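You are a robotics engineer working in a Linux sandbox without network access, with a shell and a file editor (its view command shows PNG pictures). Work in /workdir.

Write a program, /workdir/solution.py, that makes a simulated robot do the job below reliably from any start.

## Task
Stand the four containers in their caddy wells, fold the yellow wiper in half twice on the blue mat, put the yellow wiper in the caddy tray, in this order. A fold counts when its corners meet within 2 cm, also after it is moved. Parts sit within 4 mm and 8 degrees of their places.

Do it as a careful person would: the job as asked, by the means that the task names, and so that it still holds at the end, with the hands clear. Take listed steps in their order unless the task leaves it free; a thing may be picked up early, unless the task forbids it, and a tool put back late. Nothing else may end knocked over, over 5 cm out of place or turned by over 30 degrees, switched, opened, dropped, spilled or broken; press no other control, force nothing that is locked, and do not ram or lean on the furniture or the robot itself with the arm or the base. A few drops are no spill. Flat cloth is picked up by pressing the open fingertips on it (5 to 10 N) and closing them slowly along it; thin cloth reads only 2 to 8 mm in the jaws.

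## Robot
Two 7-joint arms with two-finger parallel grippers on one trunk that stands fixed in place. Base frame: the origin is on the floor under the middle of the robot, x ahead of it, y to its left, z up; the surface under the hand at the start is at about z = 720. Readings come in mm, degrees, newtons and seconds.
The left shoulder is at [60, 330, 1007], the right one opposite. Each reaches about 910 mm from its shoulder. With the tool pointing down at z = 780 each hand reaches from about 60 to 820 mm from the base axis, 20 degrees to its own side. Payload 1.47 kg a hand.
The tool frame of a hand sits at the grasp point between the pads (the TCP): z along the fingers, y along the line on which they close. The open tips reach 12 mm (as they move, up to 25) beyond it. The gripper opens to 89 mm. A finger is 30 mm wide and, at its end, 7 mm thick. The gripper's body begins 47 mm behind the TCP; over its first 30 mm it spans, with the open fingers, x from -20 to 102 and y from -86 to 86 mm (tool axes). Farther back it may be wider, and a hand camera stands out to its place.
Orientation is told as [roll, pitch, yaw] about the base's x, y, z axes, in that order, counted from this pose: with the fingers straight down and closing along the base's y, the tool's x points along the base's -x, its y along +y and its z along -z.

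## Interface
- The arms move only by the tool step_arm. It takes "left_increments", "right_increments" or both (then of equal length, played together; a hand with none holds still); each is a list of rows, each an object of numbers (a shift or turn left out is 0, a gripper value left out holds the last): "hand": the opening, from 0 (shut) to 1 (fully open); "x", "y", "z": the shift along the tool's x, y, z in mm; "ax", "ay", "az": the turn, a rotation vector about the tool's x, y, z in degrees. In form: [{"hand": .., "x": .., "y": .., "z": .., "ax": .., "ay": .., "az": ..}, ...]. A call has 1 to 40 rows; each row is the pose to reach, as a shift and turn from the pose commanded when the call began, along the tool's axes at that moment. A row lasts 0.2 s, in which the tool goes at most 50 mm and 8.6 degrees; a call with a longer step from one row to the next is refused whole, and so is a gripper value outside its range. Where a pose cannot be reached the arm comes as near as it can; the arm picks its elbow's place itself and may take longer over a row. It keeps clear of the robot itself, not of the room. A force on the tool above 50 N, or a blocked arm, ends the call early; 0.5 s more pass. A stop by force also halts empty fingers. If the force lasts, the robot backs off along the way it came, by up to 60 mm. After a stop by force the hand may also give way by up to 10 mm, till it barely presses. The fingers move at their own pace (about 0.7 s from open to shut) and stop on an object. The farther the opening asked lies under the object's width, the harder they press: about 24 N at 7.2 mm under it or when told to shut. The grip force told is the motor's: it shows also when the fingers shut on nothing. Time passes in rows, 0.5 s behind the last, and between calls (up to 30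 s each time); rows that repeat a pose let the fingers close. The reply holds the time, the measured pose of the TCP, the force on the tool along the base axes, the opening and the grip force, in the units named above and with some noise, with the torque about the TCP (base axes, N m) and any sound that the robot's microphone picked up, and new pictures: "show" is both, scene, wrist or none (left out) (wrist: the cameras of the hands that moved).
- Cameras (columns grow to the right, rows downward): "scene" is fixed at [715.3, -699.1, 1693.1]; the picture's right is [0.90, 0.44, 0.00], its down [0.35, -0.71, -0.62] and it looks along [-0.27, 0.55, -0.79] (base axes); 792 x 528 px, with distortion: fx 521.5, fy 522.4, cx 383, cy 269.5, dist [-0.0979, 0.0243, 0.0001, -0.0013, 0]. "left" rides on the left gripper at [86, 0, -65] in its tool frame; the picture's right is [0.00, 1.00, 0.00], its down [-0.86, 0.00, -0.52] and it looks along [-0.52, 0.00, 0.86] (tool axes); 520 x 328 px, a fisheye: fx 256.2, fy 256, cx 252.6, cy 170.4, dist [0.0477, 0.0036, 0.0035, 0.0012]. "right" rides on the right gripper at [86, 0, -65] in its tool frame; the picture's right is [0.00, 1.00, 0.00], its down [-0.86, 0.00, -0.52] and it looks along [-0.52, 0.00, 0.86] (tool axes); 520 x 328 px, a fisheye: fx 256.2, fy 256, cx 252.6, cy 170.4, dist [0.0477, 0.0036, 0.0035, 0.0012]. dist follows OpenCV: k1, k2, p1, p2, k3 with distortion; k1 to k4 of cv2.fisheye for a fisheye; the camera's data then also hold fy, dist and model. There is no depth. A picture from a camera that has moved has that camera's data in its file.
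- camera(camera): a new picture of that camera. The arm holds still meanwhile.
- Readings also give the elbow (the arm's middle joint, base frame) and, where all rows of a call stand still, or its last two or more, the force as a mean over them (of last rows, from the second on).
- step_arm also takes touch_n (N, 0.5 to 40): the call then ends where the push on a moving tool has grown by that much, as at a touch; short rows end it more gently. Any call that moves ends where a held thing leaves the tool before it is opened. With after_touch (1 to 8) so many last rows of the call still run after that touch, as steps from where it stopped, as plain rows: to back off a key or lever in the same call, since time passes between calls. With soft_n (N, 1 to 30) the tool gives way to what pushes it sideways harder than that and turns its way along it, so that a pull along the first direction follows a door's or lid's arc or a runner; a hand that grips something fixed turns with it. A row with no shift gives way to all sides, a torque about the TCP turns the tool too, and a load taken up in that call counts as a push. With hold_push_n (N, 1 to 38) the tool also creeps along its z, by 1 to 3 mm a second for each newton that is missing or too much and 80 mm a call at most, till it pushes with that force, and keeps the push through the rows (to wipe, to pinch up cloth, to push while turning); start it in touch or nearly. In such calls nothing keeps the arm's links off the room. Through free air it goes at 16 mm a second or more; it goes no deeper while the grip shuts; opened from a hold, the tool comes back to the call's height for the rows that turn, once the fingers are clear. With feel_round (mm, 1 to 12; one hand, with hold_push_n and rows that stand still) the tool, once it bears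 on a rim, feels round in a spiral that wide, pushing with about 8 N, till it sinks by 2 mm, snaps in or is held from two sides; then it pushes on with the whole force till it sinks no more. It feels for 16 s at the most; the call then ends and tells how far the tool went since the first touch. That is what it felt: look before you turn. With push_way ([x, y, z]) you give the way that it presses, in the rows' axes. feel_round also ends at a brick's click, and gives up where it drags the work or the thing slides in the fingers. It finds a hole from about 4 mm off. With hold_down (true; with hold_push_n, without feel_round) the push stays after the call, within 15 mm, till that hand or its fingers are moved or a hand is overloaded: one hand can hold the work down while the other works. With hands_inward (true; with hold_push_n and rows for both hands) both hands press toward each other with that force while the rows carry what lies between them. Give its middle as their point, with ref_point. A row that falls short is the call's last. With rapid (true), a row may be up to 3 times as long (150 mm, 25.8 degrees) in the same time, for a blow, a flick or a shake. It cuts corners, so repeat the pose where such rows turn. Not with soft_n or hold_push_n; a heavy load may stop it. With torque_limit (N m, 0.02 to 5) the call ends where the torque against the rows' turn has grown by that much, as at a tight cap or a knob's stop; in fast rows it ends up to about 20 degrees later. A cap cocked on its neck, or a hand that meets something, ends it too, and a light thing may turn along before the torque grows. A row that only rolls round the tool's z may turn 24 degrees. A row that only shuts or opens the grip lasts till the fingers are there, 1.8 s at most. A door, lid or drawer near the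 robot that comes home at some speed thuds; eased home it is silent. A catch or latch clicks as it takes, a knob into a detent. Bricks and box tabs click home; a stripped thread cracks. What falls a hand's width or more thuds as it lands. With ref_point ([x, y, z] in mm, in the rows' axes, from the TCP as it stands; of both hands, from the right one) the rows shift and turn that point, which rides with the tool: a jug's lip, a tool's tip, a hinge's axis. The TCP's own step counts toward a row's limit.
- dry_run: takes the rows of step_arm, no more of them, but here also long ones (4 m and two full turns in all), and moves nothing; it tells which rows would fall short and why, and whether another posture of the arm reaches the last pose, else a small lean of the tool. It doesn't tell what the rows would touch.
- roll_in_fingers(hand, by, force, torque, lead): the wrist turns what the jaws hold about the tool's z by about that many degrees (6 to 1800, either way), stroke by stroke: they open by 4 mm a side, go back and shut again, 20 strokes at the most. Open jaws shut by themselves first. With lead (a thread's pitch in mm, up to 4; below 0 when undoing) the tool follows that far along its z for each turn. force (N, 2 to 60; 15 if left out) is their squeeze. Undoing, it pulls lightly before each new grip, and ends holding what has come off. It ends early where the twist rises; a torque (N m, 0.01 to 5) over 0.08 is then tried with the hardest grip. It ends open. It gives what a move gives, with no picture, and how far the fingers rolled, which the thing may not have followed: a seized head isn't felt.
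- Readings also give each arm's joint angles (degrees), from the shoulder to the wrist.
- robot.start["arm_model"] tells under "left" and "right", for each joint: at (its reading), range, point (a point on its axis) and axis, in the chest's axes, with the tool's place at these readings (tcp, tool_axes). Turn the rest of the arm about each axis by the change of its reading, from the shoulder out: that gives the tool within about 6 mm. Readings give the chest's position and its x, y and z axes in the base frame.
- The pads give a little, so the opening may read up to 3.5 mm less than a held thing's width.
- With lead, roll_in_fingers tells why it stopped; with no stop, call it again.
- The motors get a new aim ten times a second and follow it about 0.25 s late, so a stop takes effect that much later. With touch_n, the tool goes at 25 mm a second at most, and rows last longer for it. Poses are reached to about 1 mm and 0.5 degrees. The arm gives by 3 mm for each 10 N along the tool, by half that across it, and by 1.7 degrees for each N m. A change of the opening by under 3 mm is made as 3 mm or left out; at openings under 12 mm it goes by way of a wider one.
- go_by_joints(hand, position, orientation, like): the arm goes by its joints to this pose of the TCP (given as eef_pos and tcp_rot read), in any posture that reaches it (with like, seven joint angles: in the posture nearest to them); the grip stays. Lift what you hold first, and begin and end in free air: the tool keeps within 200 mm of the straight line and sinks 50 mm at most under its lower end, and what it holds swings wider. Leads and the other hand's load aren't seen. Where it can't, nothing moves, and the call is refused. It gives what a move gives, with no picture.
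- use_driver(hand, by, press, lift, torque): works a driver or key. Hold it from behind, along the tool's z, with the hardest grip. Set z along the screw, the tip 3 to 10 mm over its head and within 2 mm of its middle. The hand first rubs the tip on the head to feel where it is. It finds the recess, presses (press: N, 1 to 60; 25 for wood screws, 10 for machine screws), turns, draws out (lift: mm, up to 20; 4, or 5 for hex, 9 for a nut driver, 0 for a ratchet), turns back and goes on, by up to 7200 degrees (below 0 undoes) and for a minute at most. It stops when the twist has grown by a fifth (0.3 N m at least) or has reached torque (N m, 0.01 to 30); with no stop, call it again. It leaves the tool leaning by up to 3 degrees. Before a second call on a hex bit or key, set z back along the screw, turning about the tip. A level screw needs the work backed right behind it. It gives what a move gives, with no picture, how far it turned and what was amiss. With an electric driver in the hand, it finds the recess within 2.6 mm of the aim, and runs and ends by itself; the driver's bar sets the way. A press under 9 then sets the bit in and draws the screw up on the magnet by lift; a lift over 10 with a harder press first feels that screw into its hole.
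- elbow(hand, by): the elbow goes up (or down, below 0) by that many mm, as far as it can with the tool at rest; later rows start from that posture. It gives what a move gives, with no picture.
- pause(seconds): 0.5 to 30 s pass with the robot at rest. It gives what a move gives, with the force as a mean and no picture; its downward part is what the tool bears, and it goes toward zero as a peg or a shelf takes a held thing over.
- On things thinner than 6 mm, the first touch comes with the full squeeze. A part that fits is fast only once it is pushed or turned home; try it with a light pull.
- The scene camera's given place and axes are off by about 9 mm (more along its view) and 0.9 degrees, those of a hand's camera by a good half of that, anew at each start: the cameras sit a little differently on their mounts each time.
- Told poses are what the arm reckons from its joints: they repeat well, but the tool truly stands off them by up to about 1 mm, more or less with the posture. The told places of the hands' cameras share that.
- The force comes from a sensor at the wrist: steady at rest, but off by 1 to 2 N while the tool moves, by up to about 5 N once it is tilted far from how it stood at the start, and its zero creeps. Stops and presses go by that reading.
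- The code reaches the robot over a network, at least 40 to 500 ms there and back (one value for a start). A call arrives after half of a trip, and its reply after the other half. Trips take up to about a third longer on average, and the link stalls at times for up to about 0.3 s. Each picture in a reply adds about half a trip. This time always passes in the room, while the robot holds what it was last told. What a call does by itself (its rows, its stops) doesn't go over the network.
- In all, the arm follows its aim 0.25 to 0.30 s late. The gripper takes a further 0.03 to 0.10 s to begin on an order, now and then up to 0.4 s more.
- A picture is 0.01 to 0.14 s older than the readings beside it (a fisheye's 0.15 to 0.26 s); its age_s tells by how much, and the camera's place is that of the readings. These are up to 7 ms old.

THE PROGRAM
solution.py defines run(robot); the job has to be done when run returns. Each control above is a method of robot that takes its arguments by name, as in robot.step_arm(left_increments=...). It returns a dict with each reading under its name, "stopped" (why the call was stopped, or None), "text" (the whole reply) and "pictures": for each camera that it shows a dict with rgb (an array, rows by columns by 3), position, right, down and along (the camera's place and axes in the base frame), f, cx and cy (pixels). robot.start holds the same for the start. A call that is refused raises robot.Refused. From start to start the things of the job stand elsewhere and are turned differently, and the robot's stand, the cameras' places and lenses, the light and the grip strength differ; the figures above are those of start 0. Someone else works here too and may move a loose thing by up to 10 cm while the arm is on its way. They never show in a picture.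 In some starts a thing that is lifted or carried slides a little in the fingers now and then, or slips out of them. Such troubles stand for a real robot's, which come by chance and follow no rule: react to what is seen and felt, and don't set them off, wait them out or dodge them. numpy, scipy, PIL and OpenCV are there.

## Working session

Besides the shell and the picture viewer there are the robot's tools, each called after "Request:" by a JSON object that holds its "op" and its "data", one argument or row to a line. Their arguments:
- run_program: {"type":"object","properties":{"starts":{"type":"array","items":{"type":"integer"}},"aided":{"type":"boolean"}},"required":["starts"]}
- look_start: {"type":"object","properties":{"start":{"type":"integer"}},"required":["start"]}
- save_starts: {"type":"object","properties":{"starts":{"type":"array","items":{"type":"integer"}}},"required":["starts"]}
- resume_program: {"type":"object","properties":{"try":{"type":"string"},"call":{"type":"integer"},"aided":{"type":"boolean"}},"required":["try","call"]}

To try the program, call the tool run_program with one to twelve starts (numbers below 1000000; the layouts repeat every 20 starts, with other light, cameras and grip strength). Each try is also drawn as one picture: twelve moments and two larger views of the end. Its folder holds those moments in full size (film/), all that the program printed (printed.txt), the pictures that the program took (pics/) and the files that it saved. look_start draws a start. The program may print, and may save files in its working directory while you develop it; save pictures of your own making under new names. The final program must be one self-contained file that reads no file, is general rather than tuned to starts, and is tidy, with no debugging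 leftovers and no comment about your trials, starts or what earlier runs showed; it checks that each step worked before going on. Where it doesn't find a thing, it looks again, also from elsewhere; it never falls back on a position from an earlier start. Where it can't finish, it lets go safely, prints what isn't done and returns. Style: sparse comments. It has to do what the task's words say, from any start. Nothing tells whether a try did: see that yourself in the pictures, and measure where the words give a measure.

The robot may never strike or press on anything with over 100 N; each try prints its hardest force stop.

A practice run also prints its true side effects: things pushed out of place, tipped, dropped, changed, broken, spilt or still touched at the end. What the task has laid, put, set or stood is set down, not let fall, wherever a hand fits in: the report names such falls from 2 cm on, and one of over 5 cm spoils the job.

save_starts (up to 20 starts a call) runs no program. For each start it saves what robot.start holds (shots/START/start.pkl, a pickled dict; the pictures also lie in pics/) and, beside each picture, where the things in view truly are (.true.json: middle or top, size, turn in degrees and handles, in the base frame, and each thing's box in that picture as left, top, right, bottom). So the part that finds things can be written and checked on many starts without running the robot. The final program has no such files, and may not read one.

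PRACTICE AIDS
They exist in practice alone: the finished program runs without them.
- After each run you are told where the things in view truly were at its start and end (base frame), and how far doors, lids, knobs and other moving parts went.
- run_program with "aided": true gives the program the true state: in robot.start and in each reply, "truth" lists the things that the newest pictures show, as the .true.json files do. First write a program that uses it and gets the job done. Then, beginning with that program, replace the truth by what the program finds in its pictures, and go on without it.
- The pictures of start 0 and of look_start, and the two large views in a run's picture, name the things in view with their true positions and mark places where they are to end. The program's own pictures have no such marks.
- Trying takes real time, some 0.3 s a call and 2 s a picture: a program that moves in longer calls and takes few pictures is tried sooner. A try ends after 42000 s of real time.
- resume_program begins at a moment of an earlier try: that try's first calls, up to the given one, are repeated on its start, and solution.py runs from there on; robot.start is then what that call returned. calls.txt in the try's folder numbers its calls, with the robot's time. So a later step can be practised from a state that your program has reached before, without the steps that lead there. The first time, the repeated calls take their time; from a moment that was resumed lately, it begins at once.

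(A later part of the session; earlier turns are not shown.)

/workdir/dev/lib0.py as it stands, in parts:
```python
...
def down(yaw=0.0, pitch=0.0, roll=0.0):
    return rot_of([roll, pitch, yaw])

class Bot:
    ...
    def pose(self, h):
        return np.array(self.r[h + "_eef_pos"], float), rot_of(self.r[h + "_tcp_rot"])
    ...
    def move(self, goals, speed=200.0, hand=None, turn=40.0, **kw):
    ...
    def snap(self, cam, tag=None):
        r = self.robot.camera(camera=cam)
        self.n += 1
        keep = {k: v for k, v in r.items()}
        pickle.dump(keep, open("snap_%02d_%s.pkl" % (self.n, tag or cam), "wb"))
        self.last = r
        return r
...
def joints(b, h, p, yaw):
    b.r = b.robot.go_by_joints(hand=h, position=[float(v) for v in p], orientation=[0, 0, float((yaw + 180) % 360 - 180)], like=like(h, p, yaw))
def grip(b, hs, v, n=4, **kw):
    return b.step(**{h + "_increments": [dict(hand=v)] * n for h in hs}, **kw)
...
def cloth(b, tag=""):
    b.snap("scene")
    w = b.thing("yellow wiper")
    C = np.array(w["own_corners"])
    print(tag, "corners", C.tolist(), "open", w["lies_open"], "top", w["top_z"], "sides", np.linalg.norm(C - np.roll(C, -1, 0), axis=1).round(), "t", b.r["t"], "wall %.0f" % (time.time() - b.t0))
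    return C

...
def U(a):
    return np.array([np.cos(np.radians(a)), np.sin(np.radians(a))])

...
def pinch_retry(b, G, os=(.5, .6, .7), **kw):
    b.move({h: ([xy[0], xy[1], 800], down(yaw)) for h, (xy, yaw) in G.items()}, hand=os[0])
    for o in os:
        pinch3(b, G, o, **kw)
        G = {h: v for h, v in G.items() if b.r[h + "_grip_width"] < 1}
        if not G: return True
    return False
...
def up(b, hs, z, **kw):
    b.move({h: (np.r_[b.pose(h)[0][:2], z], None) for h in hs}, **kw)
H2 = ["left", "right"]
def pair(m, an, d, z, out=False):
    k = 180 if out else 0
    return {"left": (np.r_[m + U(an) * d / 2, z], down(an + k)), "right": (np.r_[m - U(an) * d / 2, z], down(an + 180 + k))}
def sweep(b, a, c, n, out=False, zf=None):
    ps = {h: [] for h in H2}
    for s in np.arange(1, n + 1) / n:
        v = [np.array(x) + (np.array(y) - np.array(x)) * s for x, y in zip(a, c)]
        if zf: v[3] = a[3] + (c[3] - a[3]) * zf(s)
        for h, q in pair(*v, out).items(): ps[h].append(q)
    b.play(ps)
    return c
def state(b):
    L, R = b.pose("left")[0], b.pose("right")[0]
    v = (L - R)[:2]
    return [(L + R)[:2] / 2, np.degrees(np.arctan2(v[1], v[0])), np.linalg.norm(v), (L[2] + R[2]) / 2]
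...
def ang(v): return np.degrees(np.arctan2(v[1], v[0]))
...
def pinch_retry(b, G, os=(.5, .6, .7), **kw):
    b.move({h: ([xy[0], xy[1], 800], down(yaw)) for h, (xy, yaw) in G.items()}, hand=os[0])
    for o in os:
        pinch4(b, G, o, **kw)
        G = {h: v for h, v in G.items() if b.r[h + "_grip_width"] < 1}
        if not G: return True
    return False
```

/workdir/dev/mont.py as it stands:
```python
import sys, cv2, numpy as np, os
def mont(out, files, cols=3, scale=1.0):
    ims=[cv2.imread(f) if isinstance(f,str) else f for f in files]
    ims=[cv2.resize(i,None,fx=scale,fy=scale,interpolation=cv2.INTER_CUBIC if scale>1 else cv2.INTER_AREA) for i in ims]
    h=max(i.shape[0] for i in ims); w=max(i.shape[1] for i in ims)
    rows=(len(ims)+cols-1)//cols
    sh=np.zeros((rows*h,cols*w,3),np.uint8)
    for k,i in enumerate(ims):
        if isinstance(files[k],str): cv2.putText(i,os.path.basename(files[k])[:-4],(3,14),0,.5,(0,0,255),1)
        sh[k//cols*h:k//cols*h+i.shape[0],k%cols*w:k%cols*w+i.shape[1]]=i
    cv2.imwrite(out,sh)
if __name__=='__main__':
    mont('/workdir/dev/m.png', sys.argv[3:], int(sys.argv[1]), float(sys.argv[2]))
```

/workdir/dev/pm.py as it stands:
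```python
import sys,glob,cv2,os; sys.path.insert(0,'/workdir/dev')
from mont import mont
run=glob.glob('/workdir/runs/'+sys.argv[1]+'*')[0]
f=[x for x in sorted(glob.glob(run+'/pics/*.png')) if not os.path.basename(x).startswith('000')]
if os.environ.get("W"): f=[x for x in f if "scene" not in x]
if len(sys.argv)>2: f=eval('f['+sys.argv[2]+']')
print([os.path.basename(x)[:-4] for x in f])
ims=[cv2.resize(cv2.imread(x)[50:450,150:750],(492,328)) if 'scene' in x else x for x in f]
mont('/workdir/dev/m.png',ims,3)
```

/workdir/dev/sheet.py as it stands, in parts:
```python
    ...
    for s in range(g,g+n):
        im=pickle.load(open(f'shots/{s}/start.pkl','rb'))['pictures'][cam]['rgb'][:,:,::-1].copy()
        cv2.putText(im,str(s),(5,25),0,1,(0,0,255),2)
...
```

```bash
cd /workdir; cat > dev/e13.py <<'E'
def run(robot):
    b = Bot(robot)
    for an, ms in ((0, ([450, 60], [450, -40], [540, -60], [380, 160])), (180, ([450, 60], [450, -40]))):
        m = np.array(ms[0], float)
        b.move({"left": ([400, 330, 1000], None), "right": ([400, -330, 1000], None)})
        joints(b, "left", np.r_[m + U(an) * 100 + [0, 170], 960], an + 180)
        joints(b, "right", np.r_[m - U(an) * 100 - [0, 170], 960], an)
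        b.move(pair(m, an, 200, 930, True), hand=.6)
        for d in (160, 140, 130, 120):
            b.move(pair(m, an, d, 930, True), speed=40, touch_n=5)
            L, R = b.pose("left")[0], b.pose("right")[0]
            print(an, d, np.linalg.norm(L - R).round(1), b.r["left_force"], b.r["left_tcp_rot"], b.r["right_tcp_rot"], b.r["left_joint angles"], b.r["right_joint angles"], b.r["stopped"], [l for l in b.r["text"].split("\n") if "short" in l or "clear" in l])
            if b.r["stopped"]: break
        b.snap("scene")
        for m in ms[1:]:
            b.move(pair(np.array(m, float), an, 120, 880, True), speed=80)
            L, R = b.pose("left")[0], b.pose("right")[0]
            print(an, m, L, R, b.r["left_force"], b.r["left_tcp_rot"], b.r["right_tcp_rot"], b.r["left_joint angles"], b.r["right_joint angles"], b.r["stopped"], [l for l in b.r["text"].split("\n") if "short" in l or "clear" in l])
        b.snap("scene")
        b.move(pair(np.array(m, float), an, 220, 950, True), speed=80)
E
cat dev/lib0.py dev/e13.py > solution.py; python3 - <<'E'
import json,glob
for s in range(20):
    t=json.load(open(glob.glob(f'/workdir/shots/{s}/pics/*scene*.true.json')[0]))['things']
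    d={x['name']:x for x in t}
    print(s,d.get('blue mat',{}).get('top'),[ (k[:4],[int(c) for c in v['centre'][:2]]) for k,v in d.items() if k[:4] in('rins','swab','dust','lens','yell')])
E
```

```text
0 [480.0, 20.0, 720.0] [('rins', [641, 405]), ('swab', [596, 254]), ('dust', [476, 356]), ('lens', [564, 187]), ('yell', [467, 45])]
1 [430.0, -80.0, 720.0] [('rins', [343, 126]), ('swab', [566, 89]), ('dust', [453, 232]), ('lens', [318, 339]), ('yell', [400, -111])]
2 [530.0, -130.0, 720.0] [('rins', [534, 233]), ('swab', [510, 351]), ('dust', [476, 4]), ('lens', [697, 252]), ('yell', [505, -146])]
3 [480.0, -80.0, 720.0] [('rins', [569, 283]), ('swab', [333, 131]), ('dust', [370, 259]), ('lens', [484, 249]), ('yell', [445, -79])]
4 [480.0, 70.0, 720.0] [('rins', [343, 574]), ('swab', [376, 434]), ('dust', [426, 246]), ('lens', [636, 189]), ('yell', [407, 59])]
5 [480.0, -30.0, 720.0] [('rins', [411, 227]), ('swab', [332, 317]), ('dust', [348, 412]), ('lens', [419, 354]), ('yell', [429, -39])]
6 [430.0, -80.0, 720.0] [('rins', [402, 107]), ('swab', [481, 242]), ('dust', [234, 170]), ('lens', [296, 182]), ('yell', [373, -86])]
7 [480.0, -30.0, 720.0] [('rins', [607, 231]), ('swab', [372, 426]), ('dust', [385, 156]), ('lens', [570, 149]), ('yell', [453, -56])]
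8 [430.0, 20.0, 720.0] [('rins', [385, 395]), ('swab', [558, 196]), ('dust', [613, 354]), ('lens', [450, 501]), ('yell', [450, 49])]
9 [480.0, 20.0, 720.0] [('rins', [328, 243]), ('swab', [602, 323]), ('dust', [406, 232]), ('lens', [314, 409]), ('yell', [424, 18])]
10 [480.0, -30.0, 720.0] [('rins', [489, 323]), ('swab', [549, 109]), ('dust', [368, 360]), ('lens', [503, 161]), ('yell', [430, -32])]
11 [430.0, -80.0, 720.0] [('rins', [325, 71]), ('swab', [535, 246]), ('dust', [408, 229]), ('lens', [556, 65]), ('yell', [420, -60])]
12 [580.0, -80.0, 720.0] [('rins', [627, 77]), ('swab', [665, 244]), ('dust', [514, 211]), ('lens', [526, 380]), ('yell', [501, -25])]
13 [630.0, -30.0, 720.0] [('rins', [541, 324]), ('swab', [665, 438]), ('dust', [573, 107]), ('lens', [525, 190]), ('yell', [642, -35])]
14 [430.0, 70.0, 720.0] [('rins', [330, 550]), ('swab', [303, 318]), ('dust', [529, 470]), ('lens', [405, 590]), ('yell', [399, 60])]
15 [480.0, -30.0, 720.0] [('rins', [551, 261]), ('swab', [402, 114]), ('dust', [542, 188]), ('lens', [307, 248]), ('yell', [467, -33])]
16 [430.0, 20.0, 720.0] [('rins', [340, 244]), ('swab', [326, 451]), ('dust', [446, 393]), ('lens', [314, 178]), ('yell', [390, 19])]
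17 [530.0, -30.0, 720.0] [('rins', [724, 423]), ('swab', [587, 311]), ('dust', [563, 140]), ('lens', [467, 288]), ('yell', [460, -71])]
18 [430.0, -80.0, 720.0] [('rins', [529, 176]), ('swab', [480, 388]), ('dust', [272, 334]), ('lens', [305, 150]), ('yell', [376, -117])]
19 [430.0, -130.0, 720.0] [('rins', [611, 225]), ('swab', [396, 7]), ('dust', [412, 257]), ('lens', [278, 313]), ('yell', [387, -151])]
```

Request:
{"op": "run_program", "data": {
  "starts": [5]
}}

```text
start 5: the program ran to its end; ended at 55 s after 26 calls; force stops 0; side effects: none; picture: runs/016_start5/film.png
truly, at the start (base frame, mm): rinse bottle middle [411.0, 227.0, 790.0], turned -65.0 degrees; swab canister middle [332.0, 317.0, 773.0], turned 1.0 degrees; duster can middle [348.0, 412.0, 782.0], turned 9.0 degrees; lens fluid vial middle [419.0, 354.0, 764.0], turned 172.0 degrees; yellow wiper middle [429.0, -39.0, 734.0], its own corners [[459.0, 0.0, 721.0], [528.0, -42.0, 733.0], [341.0, -135.0, 721.0], [395.0, 35.0, 721.0]], 30% lying open; blue mat top [480.0, -30.0, 720.0], turned -90.0 degrees; caddy tray top [420.0, -340.0, 724.0], turned -90.0 degrees; wipe-down caddy middle [456.0, -340.0, 737.0], turned -90.0 degrees
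truly, at the end (base frame, mm): rinse bottle middle [411.0, 227.0, 790.0], turned -65.0 degrees; swab canister middle [332.0, 317.0, 773.0], turned 1.0 degrees; duster can middle [348.0, 412.0, 782.0], turned 9.0 degrees; lens fluid vial middle [419.0, 354.0, 764.0], turned 172.0 degrees; yellow wiper middle [429.0, -39.0, 734.0], its own corners [[459.0, 0.0, 721.0], [528.0, -42.0, 733.0], [341.0, -135.0, 721.0], [395.0, 35.0, 721.0]], 30% lying open; blue mat top [480.0, -30.0, 720.0], turned -90.0 degrees; caddy tray top [420.0, -340.0, 724.0], turned -90.0 degrees; laser line leaflet middle [791.0, -50.0, 853.0], turned 90.0 degrees; wipe-down caddy middle [456.0, -340.0, 737.0], turned -90.0 degrees
0 160 159.8 [0.1, 0.0, -0.1] [-0.2, 0.0, 179.9] [0.0, 0.0, 0.0] [23.6, 15.9, 7.0, 103.1, -2.3, 61.2, 31.4] [47.0, 7.5, 4.6, 114.2, -0.7, 58.4, -128.1] None []
0 140 139.4 [0.0, 0.4, -0.4] [0.2, -0.1, -180.0] [0.0, 0.0, 0.0] [-15.4, 20.8, 51.7, 105.6, -18.1, 62.3, 42.9] [46.5, 8.6, 4.3, 112.9, -0.7, 58.5, -128.8] None []
0 130 130.0 [0.2, -0.1, -0.1] [-0.1, 0.3, -180.0] [0.1, 0.0, 0.0] [-24.6, 25.9, 64.1, 105.9, -26.1, 64.4, 48.9] [46.2, 9.1, 4.2, 112.1, -0.7, 58.8, -129.2] None []
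0 120 120.8 [-0.1, -0.2, 0.0] [0.1, -0.3, 180.0] [0.1, 0.0, 0.0] [-30.3, 31.8, 72.9, 105.8, -32.7, 67.7, 53.5] [46.0, 9.8, 4.0, 111.4, -0.8, 58.8, -129.6] None []
0 [450, -40] [510.8 -40.9 880.2] [389.8 -40.7 880.6] [0.1, -0.1, -0.2] [0.2, -0.1, -180.0] [0.1, -0.1, 0.0] [-7.0, 43.3, 61.2, 94.0, -40.4, 67.5, 63.9] [40.6, 0.7, 0.7, 131.4, 0.0, 47.8, -138.7] None []
0 [540, -60] [599.3 -58.7 879.8] [480.2 -59.7 880. ] [-0.1, -0.3, -0.4] [-0.2, 0.1, 180.0] [-0.4, 0.3, 0.0] [7.3, 55.6, 52.3, 65.1, -42.2, 77.4, 54.7] [35.1, 11.7, -2.4, 117.4, 0.5, 51.4, -147.5] None []
0 [380, 160] [439.5 158.5 880. ] [319.7 159.7 879. ] [-0.1, -0.3, 0.0] [-0.1, 0.3, 179.9] [-0.1, 0.0, 0.0] [-67.8, 33.6, 97.4, 133.5, -40.4, 58.5, 54.9] [56.5, 21.3, 6.3, 104.2, -2.8, 54.7, -116.0] None []
180 160 159.4 [-0.2, 0.0, 0.0] [0.0, -0.1, 0.2] [0.0, 0.0, -179.9] [52.9, -8.8, -11.5, 132.7, -2.3, 55.8, -137.0] [37.0, 29.3, 3.6, 83.3, -1.9, 67.5, 40.8] None []
180 140 140.2 [0.1, 0.0, -0.2] [0.1, -0.2, 0.2] [0.0, 0.0, -180.0] [100.8, -14.1, -57.9, 130.9, -14.3, 57.4, -128.3] [37.4, 27.6, 3.7, 85.9, -1.9, 66.6, 41.4] None []
180 130 131.2 [0.0, 0.2, -0.1] [-0.2, 0.5, -0.3] [0.0, -0.1, -180.0] [101.5, -13.0, -59.3, 130.0, -12.7, 57.6, -130.5] [18.1, 29.7, 29.0, 86.7, -15.1, 67.5, 49.7] None []
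180 120 119.4 [-0.1, 0.1, -0.1] [0.0, -0.2, 0.1] [0.0, -0.1, -180.0] [101.4, -12.1, -59.7, 129.6, -12.6, 57.0, -130.7] [7.8, 32.9, 43.6, 87.5, -23.5, 69.2, 55.3] None []
180 [450, -40] [389.9  30.3 915. ] [509.7  22.4 911.3] [-0.2, 0.1, -0.1] [0.1, -0.1, 0.1] [0.0, -0.1, -179.9] [135.4, -32.2, -84.6, 124.9, -36.4, 63.8, -110.0] [1.9, 28.8, 44.0, 96.5, -21.8, 63.7, 52.1] None ['left hand out of reach, approached as far as the arm can: row 3 (row 3: the arm would meet the other arm; short by 9.0 mm and 0.0 degrees)']
```

```bash
cd /workdir; cat > dev/e14.py <<'E'
def foldlay(b, G, m_end, an_end, dirn, out, o, half=146):
    b.move({h: (np.r_[xy, 830], down(y)) for h, (xy, y) in G.items()})
    if not pinch_retry(b, G, os=o): return None
    cloth(b, "pinched")
    s = state(b)
    s = sweep(b, s, [s[0], s[1], s[2], 745 + half + 12], 8, out)
    u = U(an_end + 90) * dirn
    s = sweep(b, s, [m_end - u * 165, an_end, s[2], s[3]], max(6, int(abs(an_end - s[1]) / 5)), out)
    cloth(b, "hanging")
    sweep(b, s, [m_end, an_end, s[2], 754], 14, out, zf=lambda t: min(1, t / .95))
    cloth(b, "laid")
    grip(b, H2, .4)
    up(b, H2, 860)
    return cloth(b, "free")[:, :2]
def run(robot):
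    b = Bot(robot)
    b.r = robot.pause(seconds=.5)
    s = state(b); s[2] -= 3
    s = sweep(b, s, [np.array([310, -10]), 90, s[2], 1040], 5)
    s = sweep(b, s, [np.array([610, -10]), 90, s[2], 775], 16, zf=lambda t: min(1, t / .92))
    s = sweep(b, s, [np.array([612, -10]), 90, s[2], 752], 3)
    cloth(b, "laid")
    grip(b, H2, .55)
    up(b, H2, 830)
    C = cloth(b, "flat")[:, :2]
    an = ang(C[0] - C[3]); e = U(an); n = U(an - 90)
    L, R = C[0] + n * 148, C[3] + n * 148
    b.move({"left": (np.r_[L, 900], down(an)), "right": (np.r_[R, 900], down(an + 180))}); b.snap("left"); b.snap("right")
    C = foldlay(b, {"left": (L - 14 * e, an), "right": (R + 14 * e, an + 180)}, np.array([530, 20]), 90, -1, False, (.55, .65))
    b.move({"left": ([450, 150, 950], down(90)), "right": ([450, -120, 950], down(-90))})
    b.snap("left"); b.snap("right")
E
cat dev/lib0.py dev/e14.py > solution.py
```

```text
(no output)
```

Request:
{"op": "resume_program", "data": {
  "try": "013_start5",
  "call": 72,
  "aided": true
}}

```text
start 5: the program ran to its end; ended at 174 s after 28 calls; force stops 0; side effects: none; picture: runs/017_start5/film.png
truly, at the start (base frame, mm): rinse bottle middle [411.0, 227.0, 790.0], turned -65.0 degrees; swab canister middle [332.0, 317.0, 773.0], turned 1.0 degrees; duster can middle [348.0, 412.0, 782.0], turned 9.0 degrees; lens fluid vial middle [419.0, 354.0, 764.0], turned 172.0 degrees; yellow wiper middle [429.0, -39.0, 734.0], its own corners [[459.0, 0.0, 721.0], [528.0, -42.0, 733.0], [341.0, -135.0, 721.0], [395.0, 35.0, 721.0]], 30% lying open; blue mat top [480.0, -30.0, 720.0], turned -90.0 degrees; caddy tray top [420.0, -340.0, 724.0], turned -90.0 degrees; wipe-down caddy middle [456.0, -340.0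, 737.0], turned -90.0 degrees
truly, at the end (base frame, mm): rinse bottle middle [411.0, 227.0, 790.0], turned -65.0 degrees; swab canister middle [332.0, 317.0, 773.0], turned 1.0 degrees; duster can middle [348.0, 412.0, 782.0], turned 9.0 degrees; lens fluid vial middle [419.0, 354.0, 764.0], turned 172.0 degrees; yellow wiper middle [474.0, 12.0, 724.0], its own corners [[399.0, 163.0, 721.0], [406.0, 150.0, 721.0], [422.0, -142.0, 722.0], [410.0, -129.0, 722.0]], 51% lying open; blue mat top [480.0, -30.0, 720.0], turned -90.0 degrees; caddy tray top [420.0, -340.0, 724.0], turned -90.0 degrees; wipe-down caddy middle [456.0, -340.0, 737.0], turned -90.0 degrees; laser line leaflet middle [791.0, -50.0, 853.0], turned 90.0 degrees
laid corners [[363.0, 136.0, 721.0], [622.0, 136.0, 721.0], [625.0, -158.0, 721.0], [373.0, -156.0, 723.0]] open 0.88 top 747.0 sides [259. 294. 252. 292.] t 139.7 wall 41
flat corners [[363.0, 136.0, 721.0], [651.0, 129.0, 721.0], [644.0, -154.0, 721.0], [373.0, -156.0, 723.0]] open 0.91 top 747.0 sides [288. 283. 271. 292.] t 143.3 wall 48
pinch left o 0.55 post 746.1 6.8 W 3.3 3.1 None dt 8.2 wall 93
pinch right o 0.55 post 746.3 7.2 W 11.1 27.8 None dt 8.2 wall 93
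pinched corners [[383.0, 138.0, 721.0], [641.0, 131.0, 721.0], [639.0, -155.0, 721.0], [392.0, -156.0, 723.0]] open 0.84 top 746.0 sides [258. 286. 247. 294.] t 158.6 wall 96
hanging corners [[367.0, 162.0, 744.0], [371.0, 151.0, 748.0], [370.0, -140.0, 762.0], [350.0, -121.0, 747.0]] open 0.13 top 894.0 sides [ 12. 291.  31. 284.] t 163.3 wall 118
laid corners [[399.0, 164.0, 721.0], [406.0, 150.0, 721.0], [422.0, -143.0, 722.0], [410.0, -129.0, 722.0]] open 0.48 top 746.0 sides [ 16. 293.  18. 293.] t 167.3 wall 137
free corners [[399.0, 163.0, 721.0], [406.0, 150.0, 721.0], [422.0, -142.0, 722.0], [410.0, -129.0, 722.0]] open 0.51 top 743.0 sides [ 15. 292.  18. 292.] t 170.9 wall 149
```

```bash
cd /workdir; python3 dev/pm.py 017; cat runs/017_start5/calls.txt | tail -30 | tr '\n' ';'
```

```text
['104_scene', '107_scene', '109_left', '110_right', '117_scene', '120_scene', '122_scene', '125_scene', '127_left', '128_right']
71 130.2 s step_arm;72 131.2 s step_arm;73 132.5 s pause;74 134.2 s step_arm;75 138.3 s step_arm;76 139.7 s step_arm;77 139.9 s camera;78 142.0 s step_arm;79 143.3 s step_arm;80 143.6 s camera;81 145.4 s step_arm;82 145.7 s camera;83 146.0 s camera;84 147.3 s step_arm;85 148.3 s step_arm;86 149.2 s step_arm;87 150.4 s step_arm;88 158.6 s step_arm;89 158.8 s camera;90 161.3 s step_arm;91 163.3 s step_arm;92 163.6 s camera;93 167.3 s step_arm;94 167.5 s camera;95 169.4 s step_arm;96 170.9 s step_arm;97 171.2 s camera;98 173.7 s step_arm;99 173.9 s camera;100 174.2 s camera;
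```

View /workdir/dev/m.png

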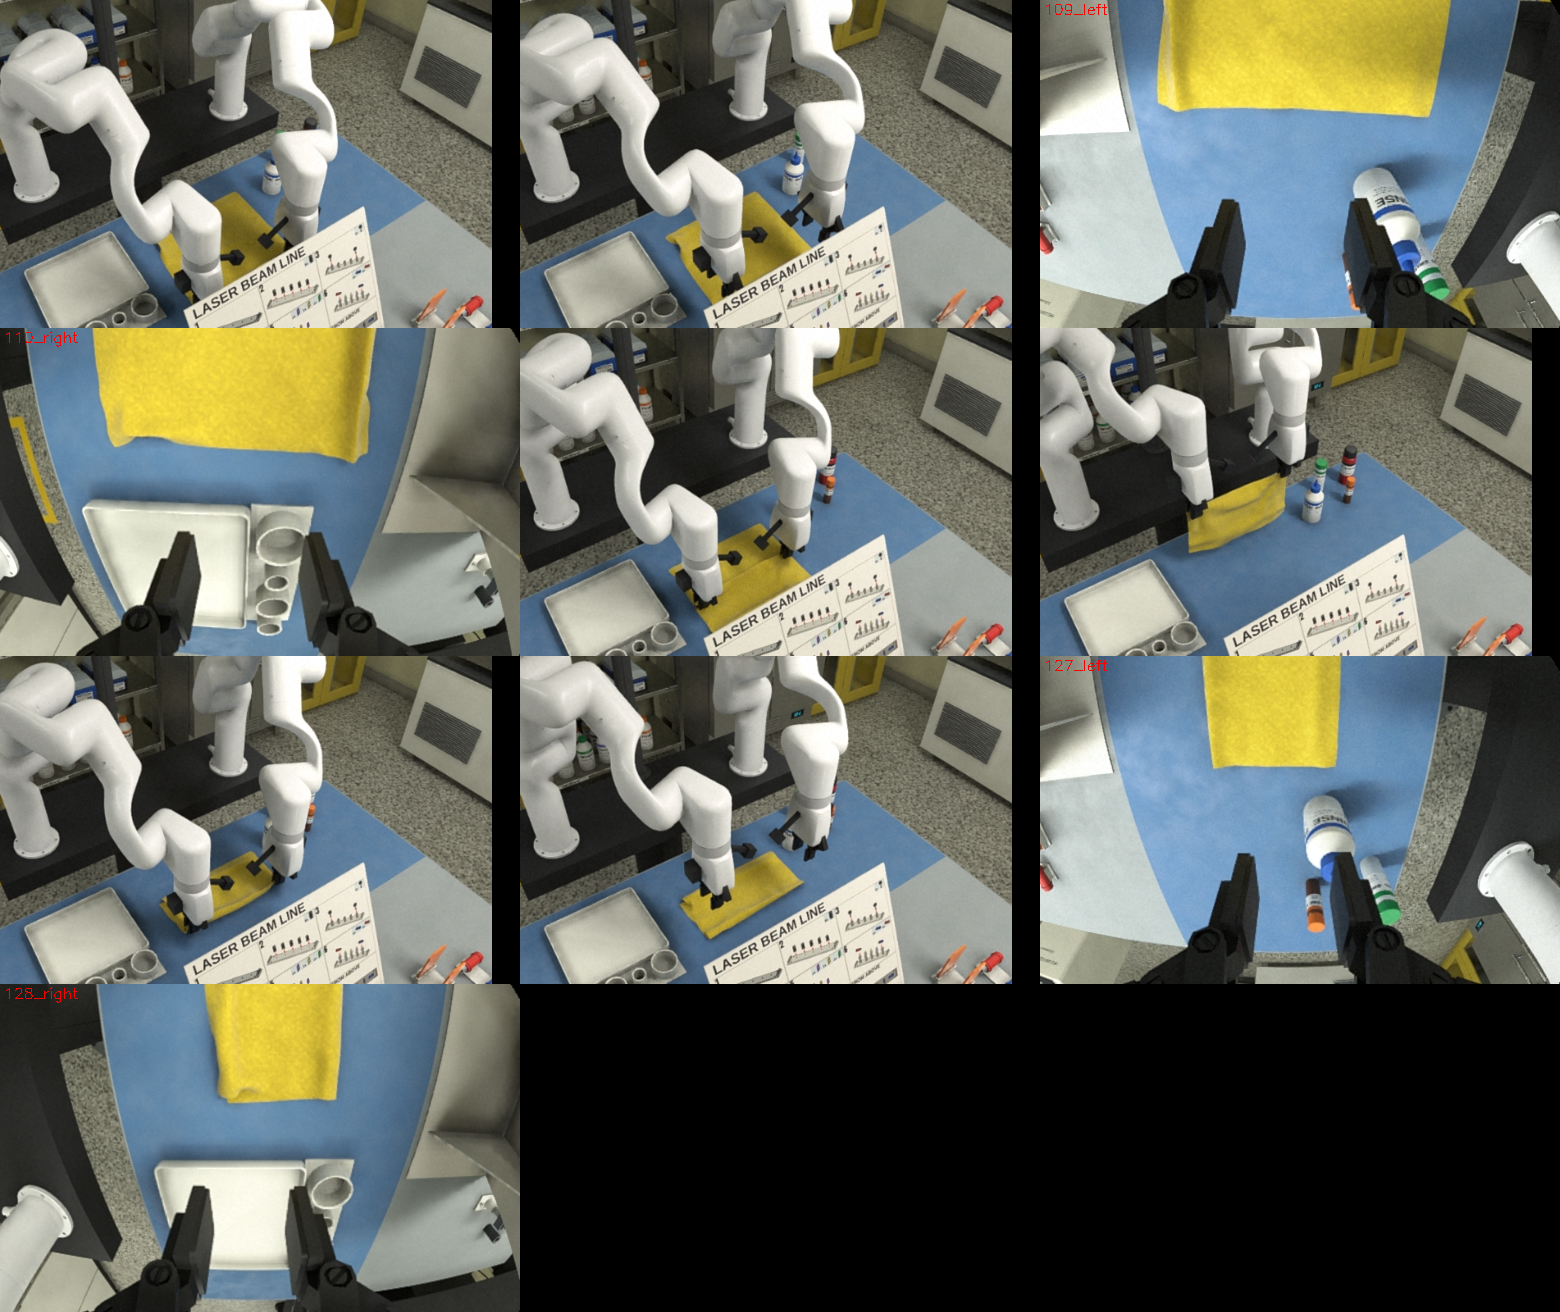

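```bash
cd /workdir; cat > dev/geo.py <<'E'
import numpy as np, cv2, pickle, json
def project(c, P):
    P=np.asarray(P,float); d=P-np.array(c['position'])
    X,Y,Z=d@np.array(c['right']),d@np.array(c['down']),d@np.array(c['along'])
    k=c['dist']
    if c['model']=='fisheye':
        r=np.hypot(X,Y); t=np.arctan2(r,Z); t2=t*t
        s=t*(1+t2*(k[0]+t2*(k[1]+t2*(k[2]+t2*k[3]))))/np.maximum(r,1e-9)
        x,y=X*s,Y*s
    else:
        x,y=X/Z,Y/Z; r2=x*x+y*y; s=1+r2*(k[0]+r2*(k[1]+r2*k[4]))
        x,y=x*s+2*k[2]*x*y+k[3]*(r2+2*x*x),y*s+k[2]*(r2+2*y*y)+2*k[3]*x*y
    return np.stack([c['f']*x+c['cx'],c.get('fy',c['f'])*y+c['cy']],-1)
def topview(c, cen, half=200, z=722, res=1.0):
    g=np.arange(-half,half,res)
    P=np.stack(np.broadcast_arrays(cen[0]-g[:,None],cen[1]-g[None,:],z),-1)
    uv=project(c,P).astype(np.float32)
    return cv2.remap(np.ascontiguousarray(c['rgb'][...,::-1]),uv[...,0],uv[...,1],cv2.INTER_CUBIC)
def loadpic(p):
    c=json.load(open(p[:-4]+'.json')); c['rgb']=cv2.imread(p)[...,::-1]; return c
E
ls runs/002_start0; python3 - <<'E'
import sys; sys.path.insert(0,'/workdir/dev')
from geo import *
import glob
out=[]
for f in sorted(glob.glob('/workdir/runs/002_start0/snap_*left*'))[:3]:
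    r=pickle.load(open(f,'rb')); c=r['pictures']['left']; print(f,c['position'])
    im=topview(c,[467,45],130,z=728,res=.55)
    for i,p in enumerate([[489.0, 86.0, 721.0], [565.0, 67.0, 740.0], [402.0, -49.0, 721.0], [407.0, 104.0, 721.0]]):
        q=(int((45-p[1]+130)/.55),int((467-p[0]+130)/.55)); cv2.circle(im,q,3,(0,0,255),-1); cv2.putText(im,str(i),q,0,.7,(0,0,255),2)
    out.append(im)
cv2.imwrite('/workdir/dev/m.png',np.hstack(out))
E
```

```text
calls.txt
film
film.png
pics
printed.txt
snap_01_right.pkl
snap_02_right.pkl
snap_03_right.pkl
snap_04_right.pkl
snap_05_right.pkl
snap_06_left.pkl
snap_07_left.pkl
snap_08_left.pkl
snap_09_left.pkl
snap_10_left.pkl
solution.py
/workdir/runs/002_start0/snap_06_left.pkl [390.4  44.1 944.1]
/workdir/runs/002_start0/snap_07_left.pkl [508.5 376.6 975.8]
/workdir/runs/002_start0/snap_08_left.pkl [344.2 325.6 973.8]
```

View /workdir/dev/m.png

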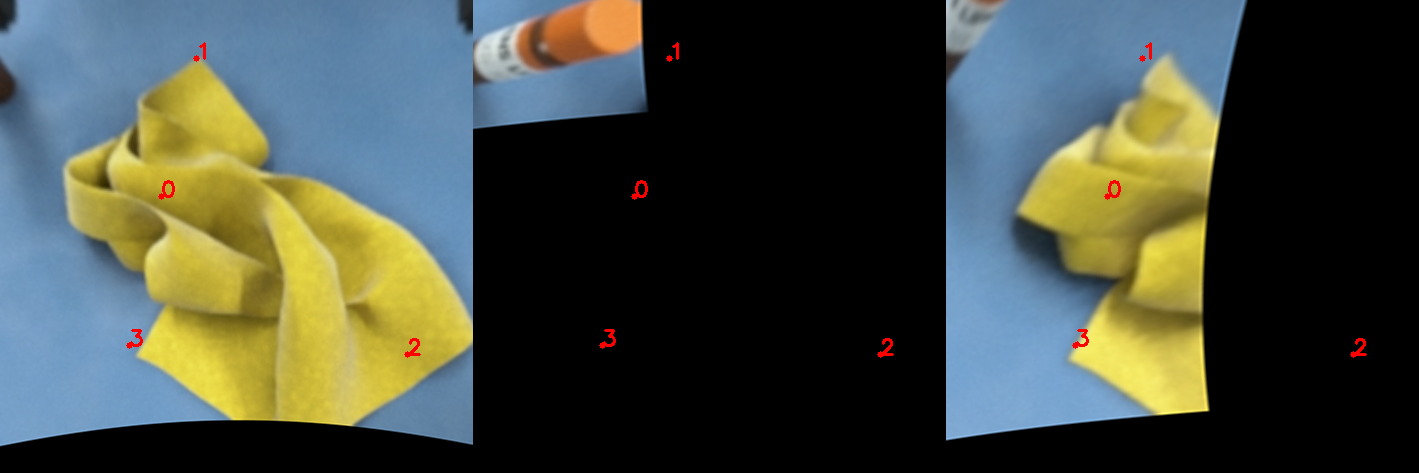

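```bash
cd /workdir; python3 - <<'E'
import sys; sys.path.insert(0,'/workdir/dev')
from geo import *
import glob
a=[]
for f in sorted(glob.glob('/workdir/runs/002_start0/snap_*left*'))[1:]:
    r=pickle.load(open(f,'rb')); c=r['pictures']['left']; print(f,c['position'],c['along'])
    a.append(c['rgb'][...,::-1])
b=[]
for f in sorted(glob.glob('/workdir/runs/002_start0/snap_*right*'))[:5]:
    r=pickle.load(open(f,'rb')); c=r['pictures']['right']; print(f,c['position'])
    b.append(topview(c,[555,-290],130,z=754,res=.5)[156:364])
top=np.vstack([np.hstack(a[:2]),np.hstack(a[2:4])])
cv2.imwrite('/workdir/dev/m.png',np.hstack([top,np.vstack(b[1:4]+[np.zeros((32,520,3),np.uint8)])]))
E
```

```text
/workdir/runs/002_start0/snap_07_left.pkl [508.5 376.6 975.8] [ 0.4889  0.1763 -0.8543]
/workdir/runs/002_start0/snap_08_left.pkl [344.2 325.6 973.8] [ 0.4894  0.1767 -0.854 ]
/workdir/runs/002_start0/snap_09_left.pkl [463.8 225.5 974.2] [ 0.4863  0.1744 -0.8562]
/workdir/runs/002_start0/snap_10_left.pkl [434.1 156.2 975.1] [ 0.4853  0.1782 -0.856 ]
/workdir/runs/002_start0/snap_01_right.pkl [ 448.  -290.4  965.6]
/workdir/runs/002_start0/snap_02_right.pkl [ 457.5 -291.2  884.5]
/workdir/runs/002_start0/snap_03_right.pkl [ 553.8 -203.4  945.9]
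/workdir/runs/002_start0/snap_04_right.pkl [ 591.4 -273.8  965.2]
/workdir/runs/002_start0/snap_05_right.pkl [ 443.6 -228.7  965.6]
```

View /workdir/dev/m.png

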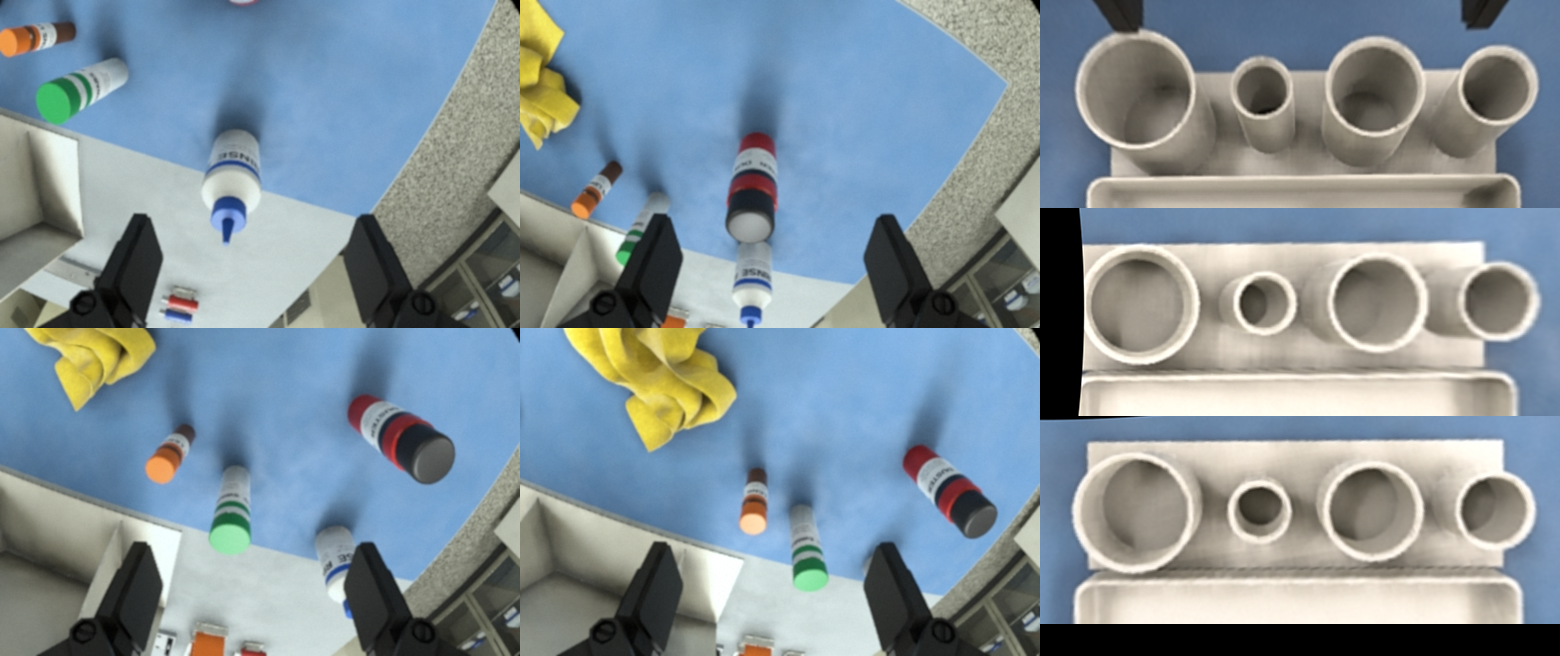

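```bash
cd /workdir; python3 - <<'E'
import pickle,numpy as np
s=pickle.load(open('shots/0/start.pkl','rb'))
m=s['arm_model']['right']
print(m.keys() if isinstance(m,dict) else type(m))
J=m['joints']
for j in J: print(j)
print(m['tcp'],m['tool_axes'])
P=[np.array(j['point']) for j in J]; A=[np.array(j['axis']) for j in J]
print([np.linalg.norm(P[i+1]-P[i]).round(1) for i in range(6)])
t=np.array(m['tcp']); print(t-P[5], t-P[6])
for k in range(20):
    s=pickle.load(open(f'shots/{k}/start.pkl','rb'))
    print(k,s['left_eef_pos'],s['right_eef_pos'],s['left_joint angles'][6],s['right_joint angles'][6],s['chest position'])
E
```

```text
dict_keys(['at', 'range', 'point', 'axis', 'slides', 'tcp', 'tool_axes'])Traceback (most recent call last):
  File "<stdin>", line 5, in <module>
KeyError: 'joints'
```

```bash
cd /workdir; python3 - <<'E'
import pickle,numpy as np
s=pickle.load(open('shots/0/start.pkl','rb'))
m=s['arm_model']['right']
print(m)
P=np.array(m['point']); A=np.array(m['axis']); t=np.array(m['tcp'])
print([np.linalg.norm(P[i+1]-P[i]).round(1) for i in range(6)])
print(t-P[5], t-P[6])
for k in range(0,20,2):
    s=pickle.load(open(f'shots/{k}/start.pkl','rb'))
    print(k,s['left_eef_pos'],s['right_eef_pos'],s['left_joint angles'][6],s['right_joint angles'][6],s['chest position'])
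E
```

```text
{'at': [83.22, -20.27, -51.09, 121.35, -16.46, 72.39, -140.99], 'range': [[-175.0, 175.0], [-116.0, 118.0], [-175.0, 175.0], [-3.0, 181.0], [-175.0, 175.0], [-95.0, 178.0], [-175.0, 175.0]], 'point': [[60.0, -330.0, 0.0], [60.0, -330.0, 0.0], [48.0, -430.8, 274.9], [92.2, -404.9, 286.3], [377.1, -202.2, 253.6], [377.1, -202.2, 253.6], [436.2, -154.4, 156.7]], 'axis': [[0.0, 0.0, 1.0], [-0.993, 0.118, 0.0], [-0.0409, -0.344, 0.9381], [-0.5376, 0.799, 0.2696], [0.7405, 0.6002, -0.3022], [-0.6298, 0.7767, -0.0006], [0.0006, -0.0002, -1.0]], 'slides': [False, False, False, False, False, False, False], 'tcp': [436.3, -154.4, 6.9], 'tool_axes': [[-1.0, -0.0005, -0.0006], [-0.0005, 1.0, -0.0002], [0.0006, -0.0002, -1.0]]}
[np.float64(0.0), np.float64(293.0), np.float64(52.5), np.float64(351.2), np.float64(0.0), np.float64(123.2)]
[  59.2   47.8 -246.7] [ 1.000e-01  0.000e+00 -1.498e+02]
0 [398.5, 235.2, 1040.8] [436.4, -154.5, 1013.8] -157.1 -141.0 [0.0, -0.1, 1006.9]
2 [466.7, 646.7, 1005.5] [528.8, -300.2, 1020.9] 141.8 -152.6 [0.1, 0.1, 1007.0]
4 [464.2, 441.3, 1055.6] [459.1, -57.7, 967.2] 147.5 -145.4 [0.1, -0.1, 1007.1]
6 [442.7, 135.3, 994.8] [420.7, -192.3, 1011.6] -151.3 -138.7 [0.0, -0.1, 1007.2]
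8 [448.6, 288.4, 1046.1] [461.0, -35.4, 989.9] -160.3 -142.5 [0.1, -0.0, 1006.9]
10 [475.2, 242.7, 968.5] [487.2, -155.5, 961.3] -145.6 -157.8 [0.1, -0.1, 1007.1]
12 [443.8, 675.1, 1002.2] [416.6, -201.9, 1022.5] 137.6 -138.5 [-0.0, -0.1, 1007.1]
14 [202.5, 704.2, 1038.9] [459.0, 58.1, 974.0] 111.1 -134.8 [-0.1, 0.2, 1007.0]
16 [478.5, 340.9, 1016.9] [455.9, -78.8, 1024.0] 164.5 -147.7 [-0.1, -0.0, 1007.0]
18 [594.0, 200.7, 958.5] [412.8, -209.3, 1028.0] -154.4 -138.4 [0.2, -0.1, 1007.1]
```

```bash
mkdir -p /workdir/src; cd /workdir; cat > src/p1_base.py <<'E'
"""Stand four containers in their wells, fold the wiper twice and put it in the tray.

Lengths are in mm, angles in degrees, all in the base frame.
"""
import itertools
from collections import namedtuple

import cv2
import numpy as np
from scipy import ndimage
from scipy.optimize import least_squares, minimize
from scipy.spatial.transform import Rotation

HANDS = ("left", "right")
SIDE = {"left": 1, "right": -1}
SHOULDER = {"left": np.array([60.0, 330.0, 1007.0]), "right": np.array([60.0, -330.0, 1007.0])}
ARM_SPAN, WRIST_BACK, WRIST_SIDE = 649.0, 247.0, 76.0
CAMERA_MOUNT = np.array([86.0, 0.0, -65.0])
JAW_SPAN = 89.0
MAT_Z, MAT_DEPTH = 720.0, 410.0
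VIEW_PITCH = 19.0

# A tool pose: yaw 0 has the camera on the robot's side, pitch tips the fingers toward the camera.
Pose = namedtuple("Pose", "x y z yaw pitch", defaults=(0.0,))


class Trouble(Exception):
    """A step did not work and may be tried again."""


def heading(angle):
    return np.array([np.cos(np.radians(angle)), np.sin(np.radians(angle))])


def bearing(v):
    return np.degrees(np.arctan2(v[1], v[0]))


def wrap(angle, period=360.0):
    return (angle + period / 2) % period - period / 2


def norm(v):
    return np.linalg.norm(v, axis=-1)


def unit(v):
    return v / max(norm(v), 1e-9)


def lift(xy, z):
    xy = np.asarray(xy, float)
    return np.concatenate([xy, np.broadcast_to(z, xy.shape[:-1])[..., None]], -1)


def tool_axes(yaw, pitch=0.0, roll=0.0):
    return Rotation.from_euler("xyz", [roll, pitch, yaw], degrees=True).as_matrix() @ np.diag([-1.0, 1.0, -1.0])


def azimuth(hand, xy):
    return bearing(np.asarray(xy[:2]) - SHOULDER[hand][:2])


def wrist_turn(hand, pose):
    """Turn of the last joint from its middle, which has the camera pointing away from the shoulder."""
    return wrap(pose.yaw - azimuth(hand, pose) - 180)


def reach_margin(hand, pose):
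    along = tool_axes(pose.yaw, pose.pitch)[:, 2]
    q = np.array(pose[:3]) - WRIST_BACK * along - SHOULDER[hand]
    span = np.hypot(q @ along, norm(q - (q @ along) * along) - WRIST_SIDE)
    return min(ARM_SPAN - span, span - 170)


def reachable(hand, pose, margin=12.0, turn=155.0):
    return reach_margin(hand, pose) > margin and abs(wrist_turn(hand, pose)) < turn


def view_pose(xy, height, yaw, pitch=VIEW_PITCH):
    """The pose that puts the hand's camera this high over a point of the mat."""
    return Pose(*(lift(xy, MAT_Z + height) - tool_axes(yaw, pitch) @ CAMERA_MOUNT), yaw, pitch)


class View:
    """A fisheye picture with its camera; `mount` corrects the camera's told place and axes."""

    def __init__(self, picture, mount=np.zeros(6)):
        self.picture = picture
        self.rgb = np.asarray(picture["rgb"], np.float32)
        self.remount(mount)

    def remount(self, mount):
        told = np.array([self.picture[k] for k in ("right", "down", "along")], float).T
        self.origin = np.array(self.picture["position"], float) + told @ mount[:3]
        self.axes = told @ Rotation.from_rotvec(mount[3:], degrees=True).as_matrix()

    def _radius(self, t):
        k, s = self.picture["dist"], t * t
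        return t * (1 + s * (k[0] + s * (k[1] + s * (k[2] + s * k[3]))))

    def project(self, points):
        c, q = self.picture, (np.asarray(points, float) - self.origin) @ self.axes
        r = np.maximum(np.hypot(q[..., 0], q[..., 1]), 1e-9)
        scale = self._radius(np.arctan2(r, q[..., 2])) / r
        return q[..., :2] * scale[..., None] * [c["f"], c["fy"]] + [c["cx"], c["cy"]]

    def rays(self, pixels):
        c = self.picture
        q = (np.asarray(pixels, float) - [c["cx"], c["cy"]]) / [c["f"], c["fy"]]
        r = np.maximum(norm(q), 1e-9)
        grid = np.linspace(0, 1.5, 600)
        t = np.interp(r, self._radius(grid), grid)
        return lift(q * (np.sin(t) / r)[..., None], np.cos(t)) @ self.axes.T

    def on_plane(self, pixels, z):
        d = self.rays(pixels)
        return self.origin[:2] + d[..., :2] * ((z - self.origin[2]) / np.minimum(d[..., 2], -1e-3))[..., None]

    def sample(self, image, points):
        uv = self.project(points).astype(np.float32)
        flat = uv.reshape(-1, uv.shape[-2], 2)
        out = cv2.remap(image, flat[..., 0], flat[..., 1], cv2.INTER_LINEAR)
        return out.reshape(uv.shape[:-1] + image.shape[2:])


class Arms:
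    """Straight moves in the base frame, for one hand or both."""

    def __init__(self, robot):
        self.robot = robot
        self.state = robot.start

    def read(self, hand, name):
        return np.array(self.state[f"{hand}_{name}"], float)

    def frame(self, hand):
        roll, pitch, yaw = self.read(hand, "tcp_rot")
        return self.read(hand, "eef_pos"), tool_axes(yaw, pitch, roll)

    def pose(self, hand):
        """The measured pose, its yaw counted the way that the wrist is wound."""
        position, axes = self.frame(hand)
        yaw = bearing(axes[:, 1]) - 90
        wound = azimuth(hand, position) + 180 + SIDE[hand] * self.read(hand, "joint angles")[6]
        pitch = np.degrees(np.arctan2(axes[2, 0], -axes[2, 2]))
        return Pose(*position, wound + wrap(yaw - wound), pitch)

    def width(self, hand):
        return float(self.read(hand, "grip_width"))

    def rows(self, hand, poses, opening=None):
        position, axes = self.frame(hand)
        rows = []
        for pose in poses:
            shift = axes.T @ (np.array(pose[:3]) - position)
            turn = Rotation.from_matrix(axes.T @ tool_axes(pose.yaw, pose.pitch)).as_rotvec(degrees=True)
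            rows.append(dict(zip(("x", "y", "z", "ax", "ay", "az"), map(float, [*shift, *turn]))))
            if opening is not None:
                rows[-1]["hand"] = float(np.clip(opening / JAW_SPAN, 0, 1))
        return rows

    def send(self, rows, **options):
        self.state = self.robot.step_arm(**{f"{h}_increments": r for h, r in rows.items()}, **options)
        return self.state["stopped"]

    def play(self, tracks, opening=None, **options):
        for first in range(0, len(next(iter(tracks.values()))), 40):
            stopped = self.send({h: self.rows(h, t[first:first + 40], opening) for h, t in tracks.items()}, **options)
            if stopped:
                return stopped
        return None

    def move(self, goals, speed=200.0, opening=None, rest=0, **options):
        """Go straight to the goals, turning the wrists the way round that keeps off their stops."""
        legs, steps = {}, 1
        for hand, goal in goals.items():
            start = np.array(self.pose(hand))
            end = np.array(goal._replace(yaw=azimuth(hand, goal) + 180 + wrist_turn(hand, goal)))
            legs[hand] = start, end
            steps = max(steps, norm(end[:3] - start[:3]) / (0.2 * speed), norm(end[3:] - start[3:]) / 8)
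        shares = np.r_[np.linspace(0, 1, int(np.ceil(steps)) + 1)[1:], np.ones(rest)]
        return self.play({h: [Pose(*(a + (b - a) * s)) for s in shares] for h, (a, b) in legs.items()},
                         opening, **options)

    def go(self, goals, **options):
        stopped = self.move(goals, **options)
        short = [h for h, goal in goals.items() if norm(self.read(h, "eef_pos") - goal[:3]) > 8]
        if stopped or short:
            raise Trouble(f"a move ended early ({stopped or 'out of reach'})")

    def rise(self, hands, z, **options):
        low = {h: self.pose(h)._replace(z=z) for h in hands if self.pose(h).z < z - 2}
        if low:
            self.move(low, **options)

    def grip(self, hands, opening):
        return self.send({h: [{"hand": float(np.clip(opening / JAW_SPAN, 0, 1))}] for h in hands})

    def park(self, hands):
        """Bring the hands to their own sides, with the elbows up."""
        homes = {h: Pose(380.0, 330.0 * SIDE[h], 1040.0, 180.0) for h in hands}
        self.rise(hands, 1000.0)
        self.move(homes, speed=240)
        for hand in hands:
            if abs(self.read(hand, "joint angles")[2]) > 15:
                try:
                    self.state = self.robot.go_by_joints(hand=hand, position=list(homes[hand][:3]),
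                                                         orientation=[0, 0, 180], like=[0, -25, 0, 125, 0, 80, 0])
                except self.robot.Refused:
                    pass
E
cat > dev/s1.py <<'E'
import pickle
def run(robot):
    A = Arms(robot)
    A.park(HANDS)
    print({h: (np.round(A.pose(h)), A.read(h, "joint angles")) for h in HANDS})
    T = {t["name"]: t for t in robot.start["truth"]}
    mx, my = T["blue mat"]["top"][:2]
    out = []
    plan = [
        dict(left=view_pose([mx + 40, 300], 370, 180), right=view_pose([mx + 40, -300], 370, 180)),
        dict(left=view_pose([mx - 20, 330], 330, 90), right=view_pose([mx + 20, my - 310], 260, 270, 15)),
        dict(left=view_pose([mx - 20, 270], 330, 270), right=view_pose([mx + 20, my - 310], 260, 90, 15)),
        dict(left=view_pose([mx, my + 300], 300, 180), right=view_pose([mx + 75, my - 310], 180, 180)),
    ]
    for g in plan:
        s = A.move(g, rest=2, opening=89)
        print(s, {h: (np.round(np.array(A.pose(h)) - g[h]), round(reach_margin(h, g[h])), round(wrist_turn(h, g[h])), A.read(h, "joint angles")) for h in HANDS})
        for h in HANDS:
            r = robot.camera(camera=h)
            out.append((h, r["pictures"][h], r.get("truth")))
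    pickle.dump(out, open("survey.pkl", "wb"))
E
cat src/p1_base.py dev/s1.py > solution.py
```

```text
(no output)
```

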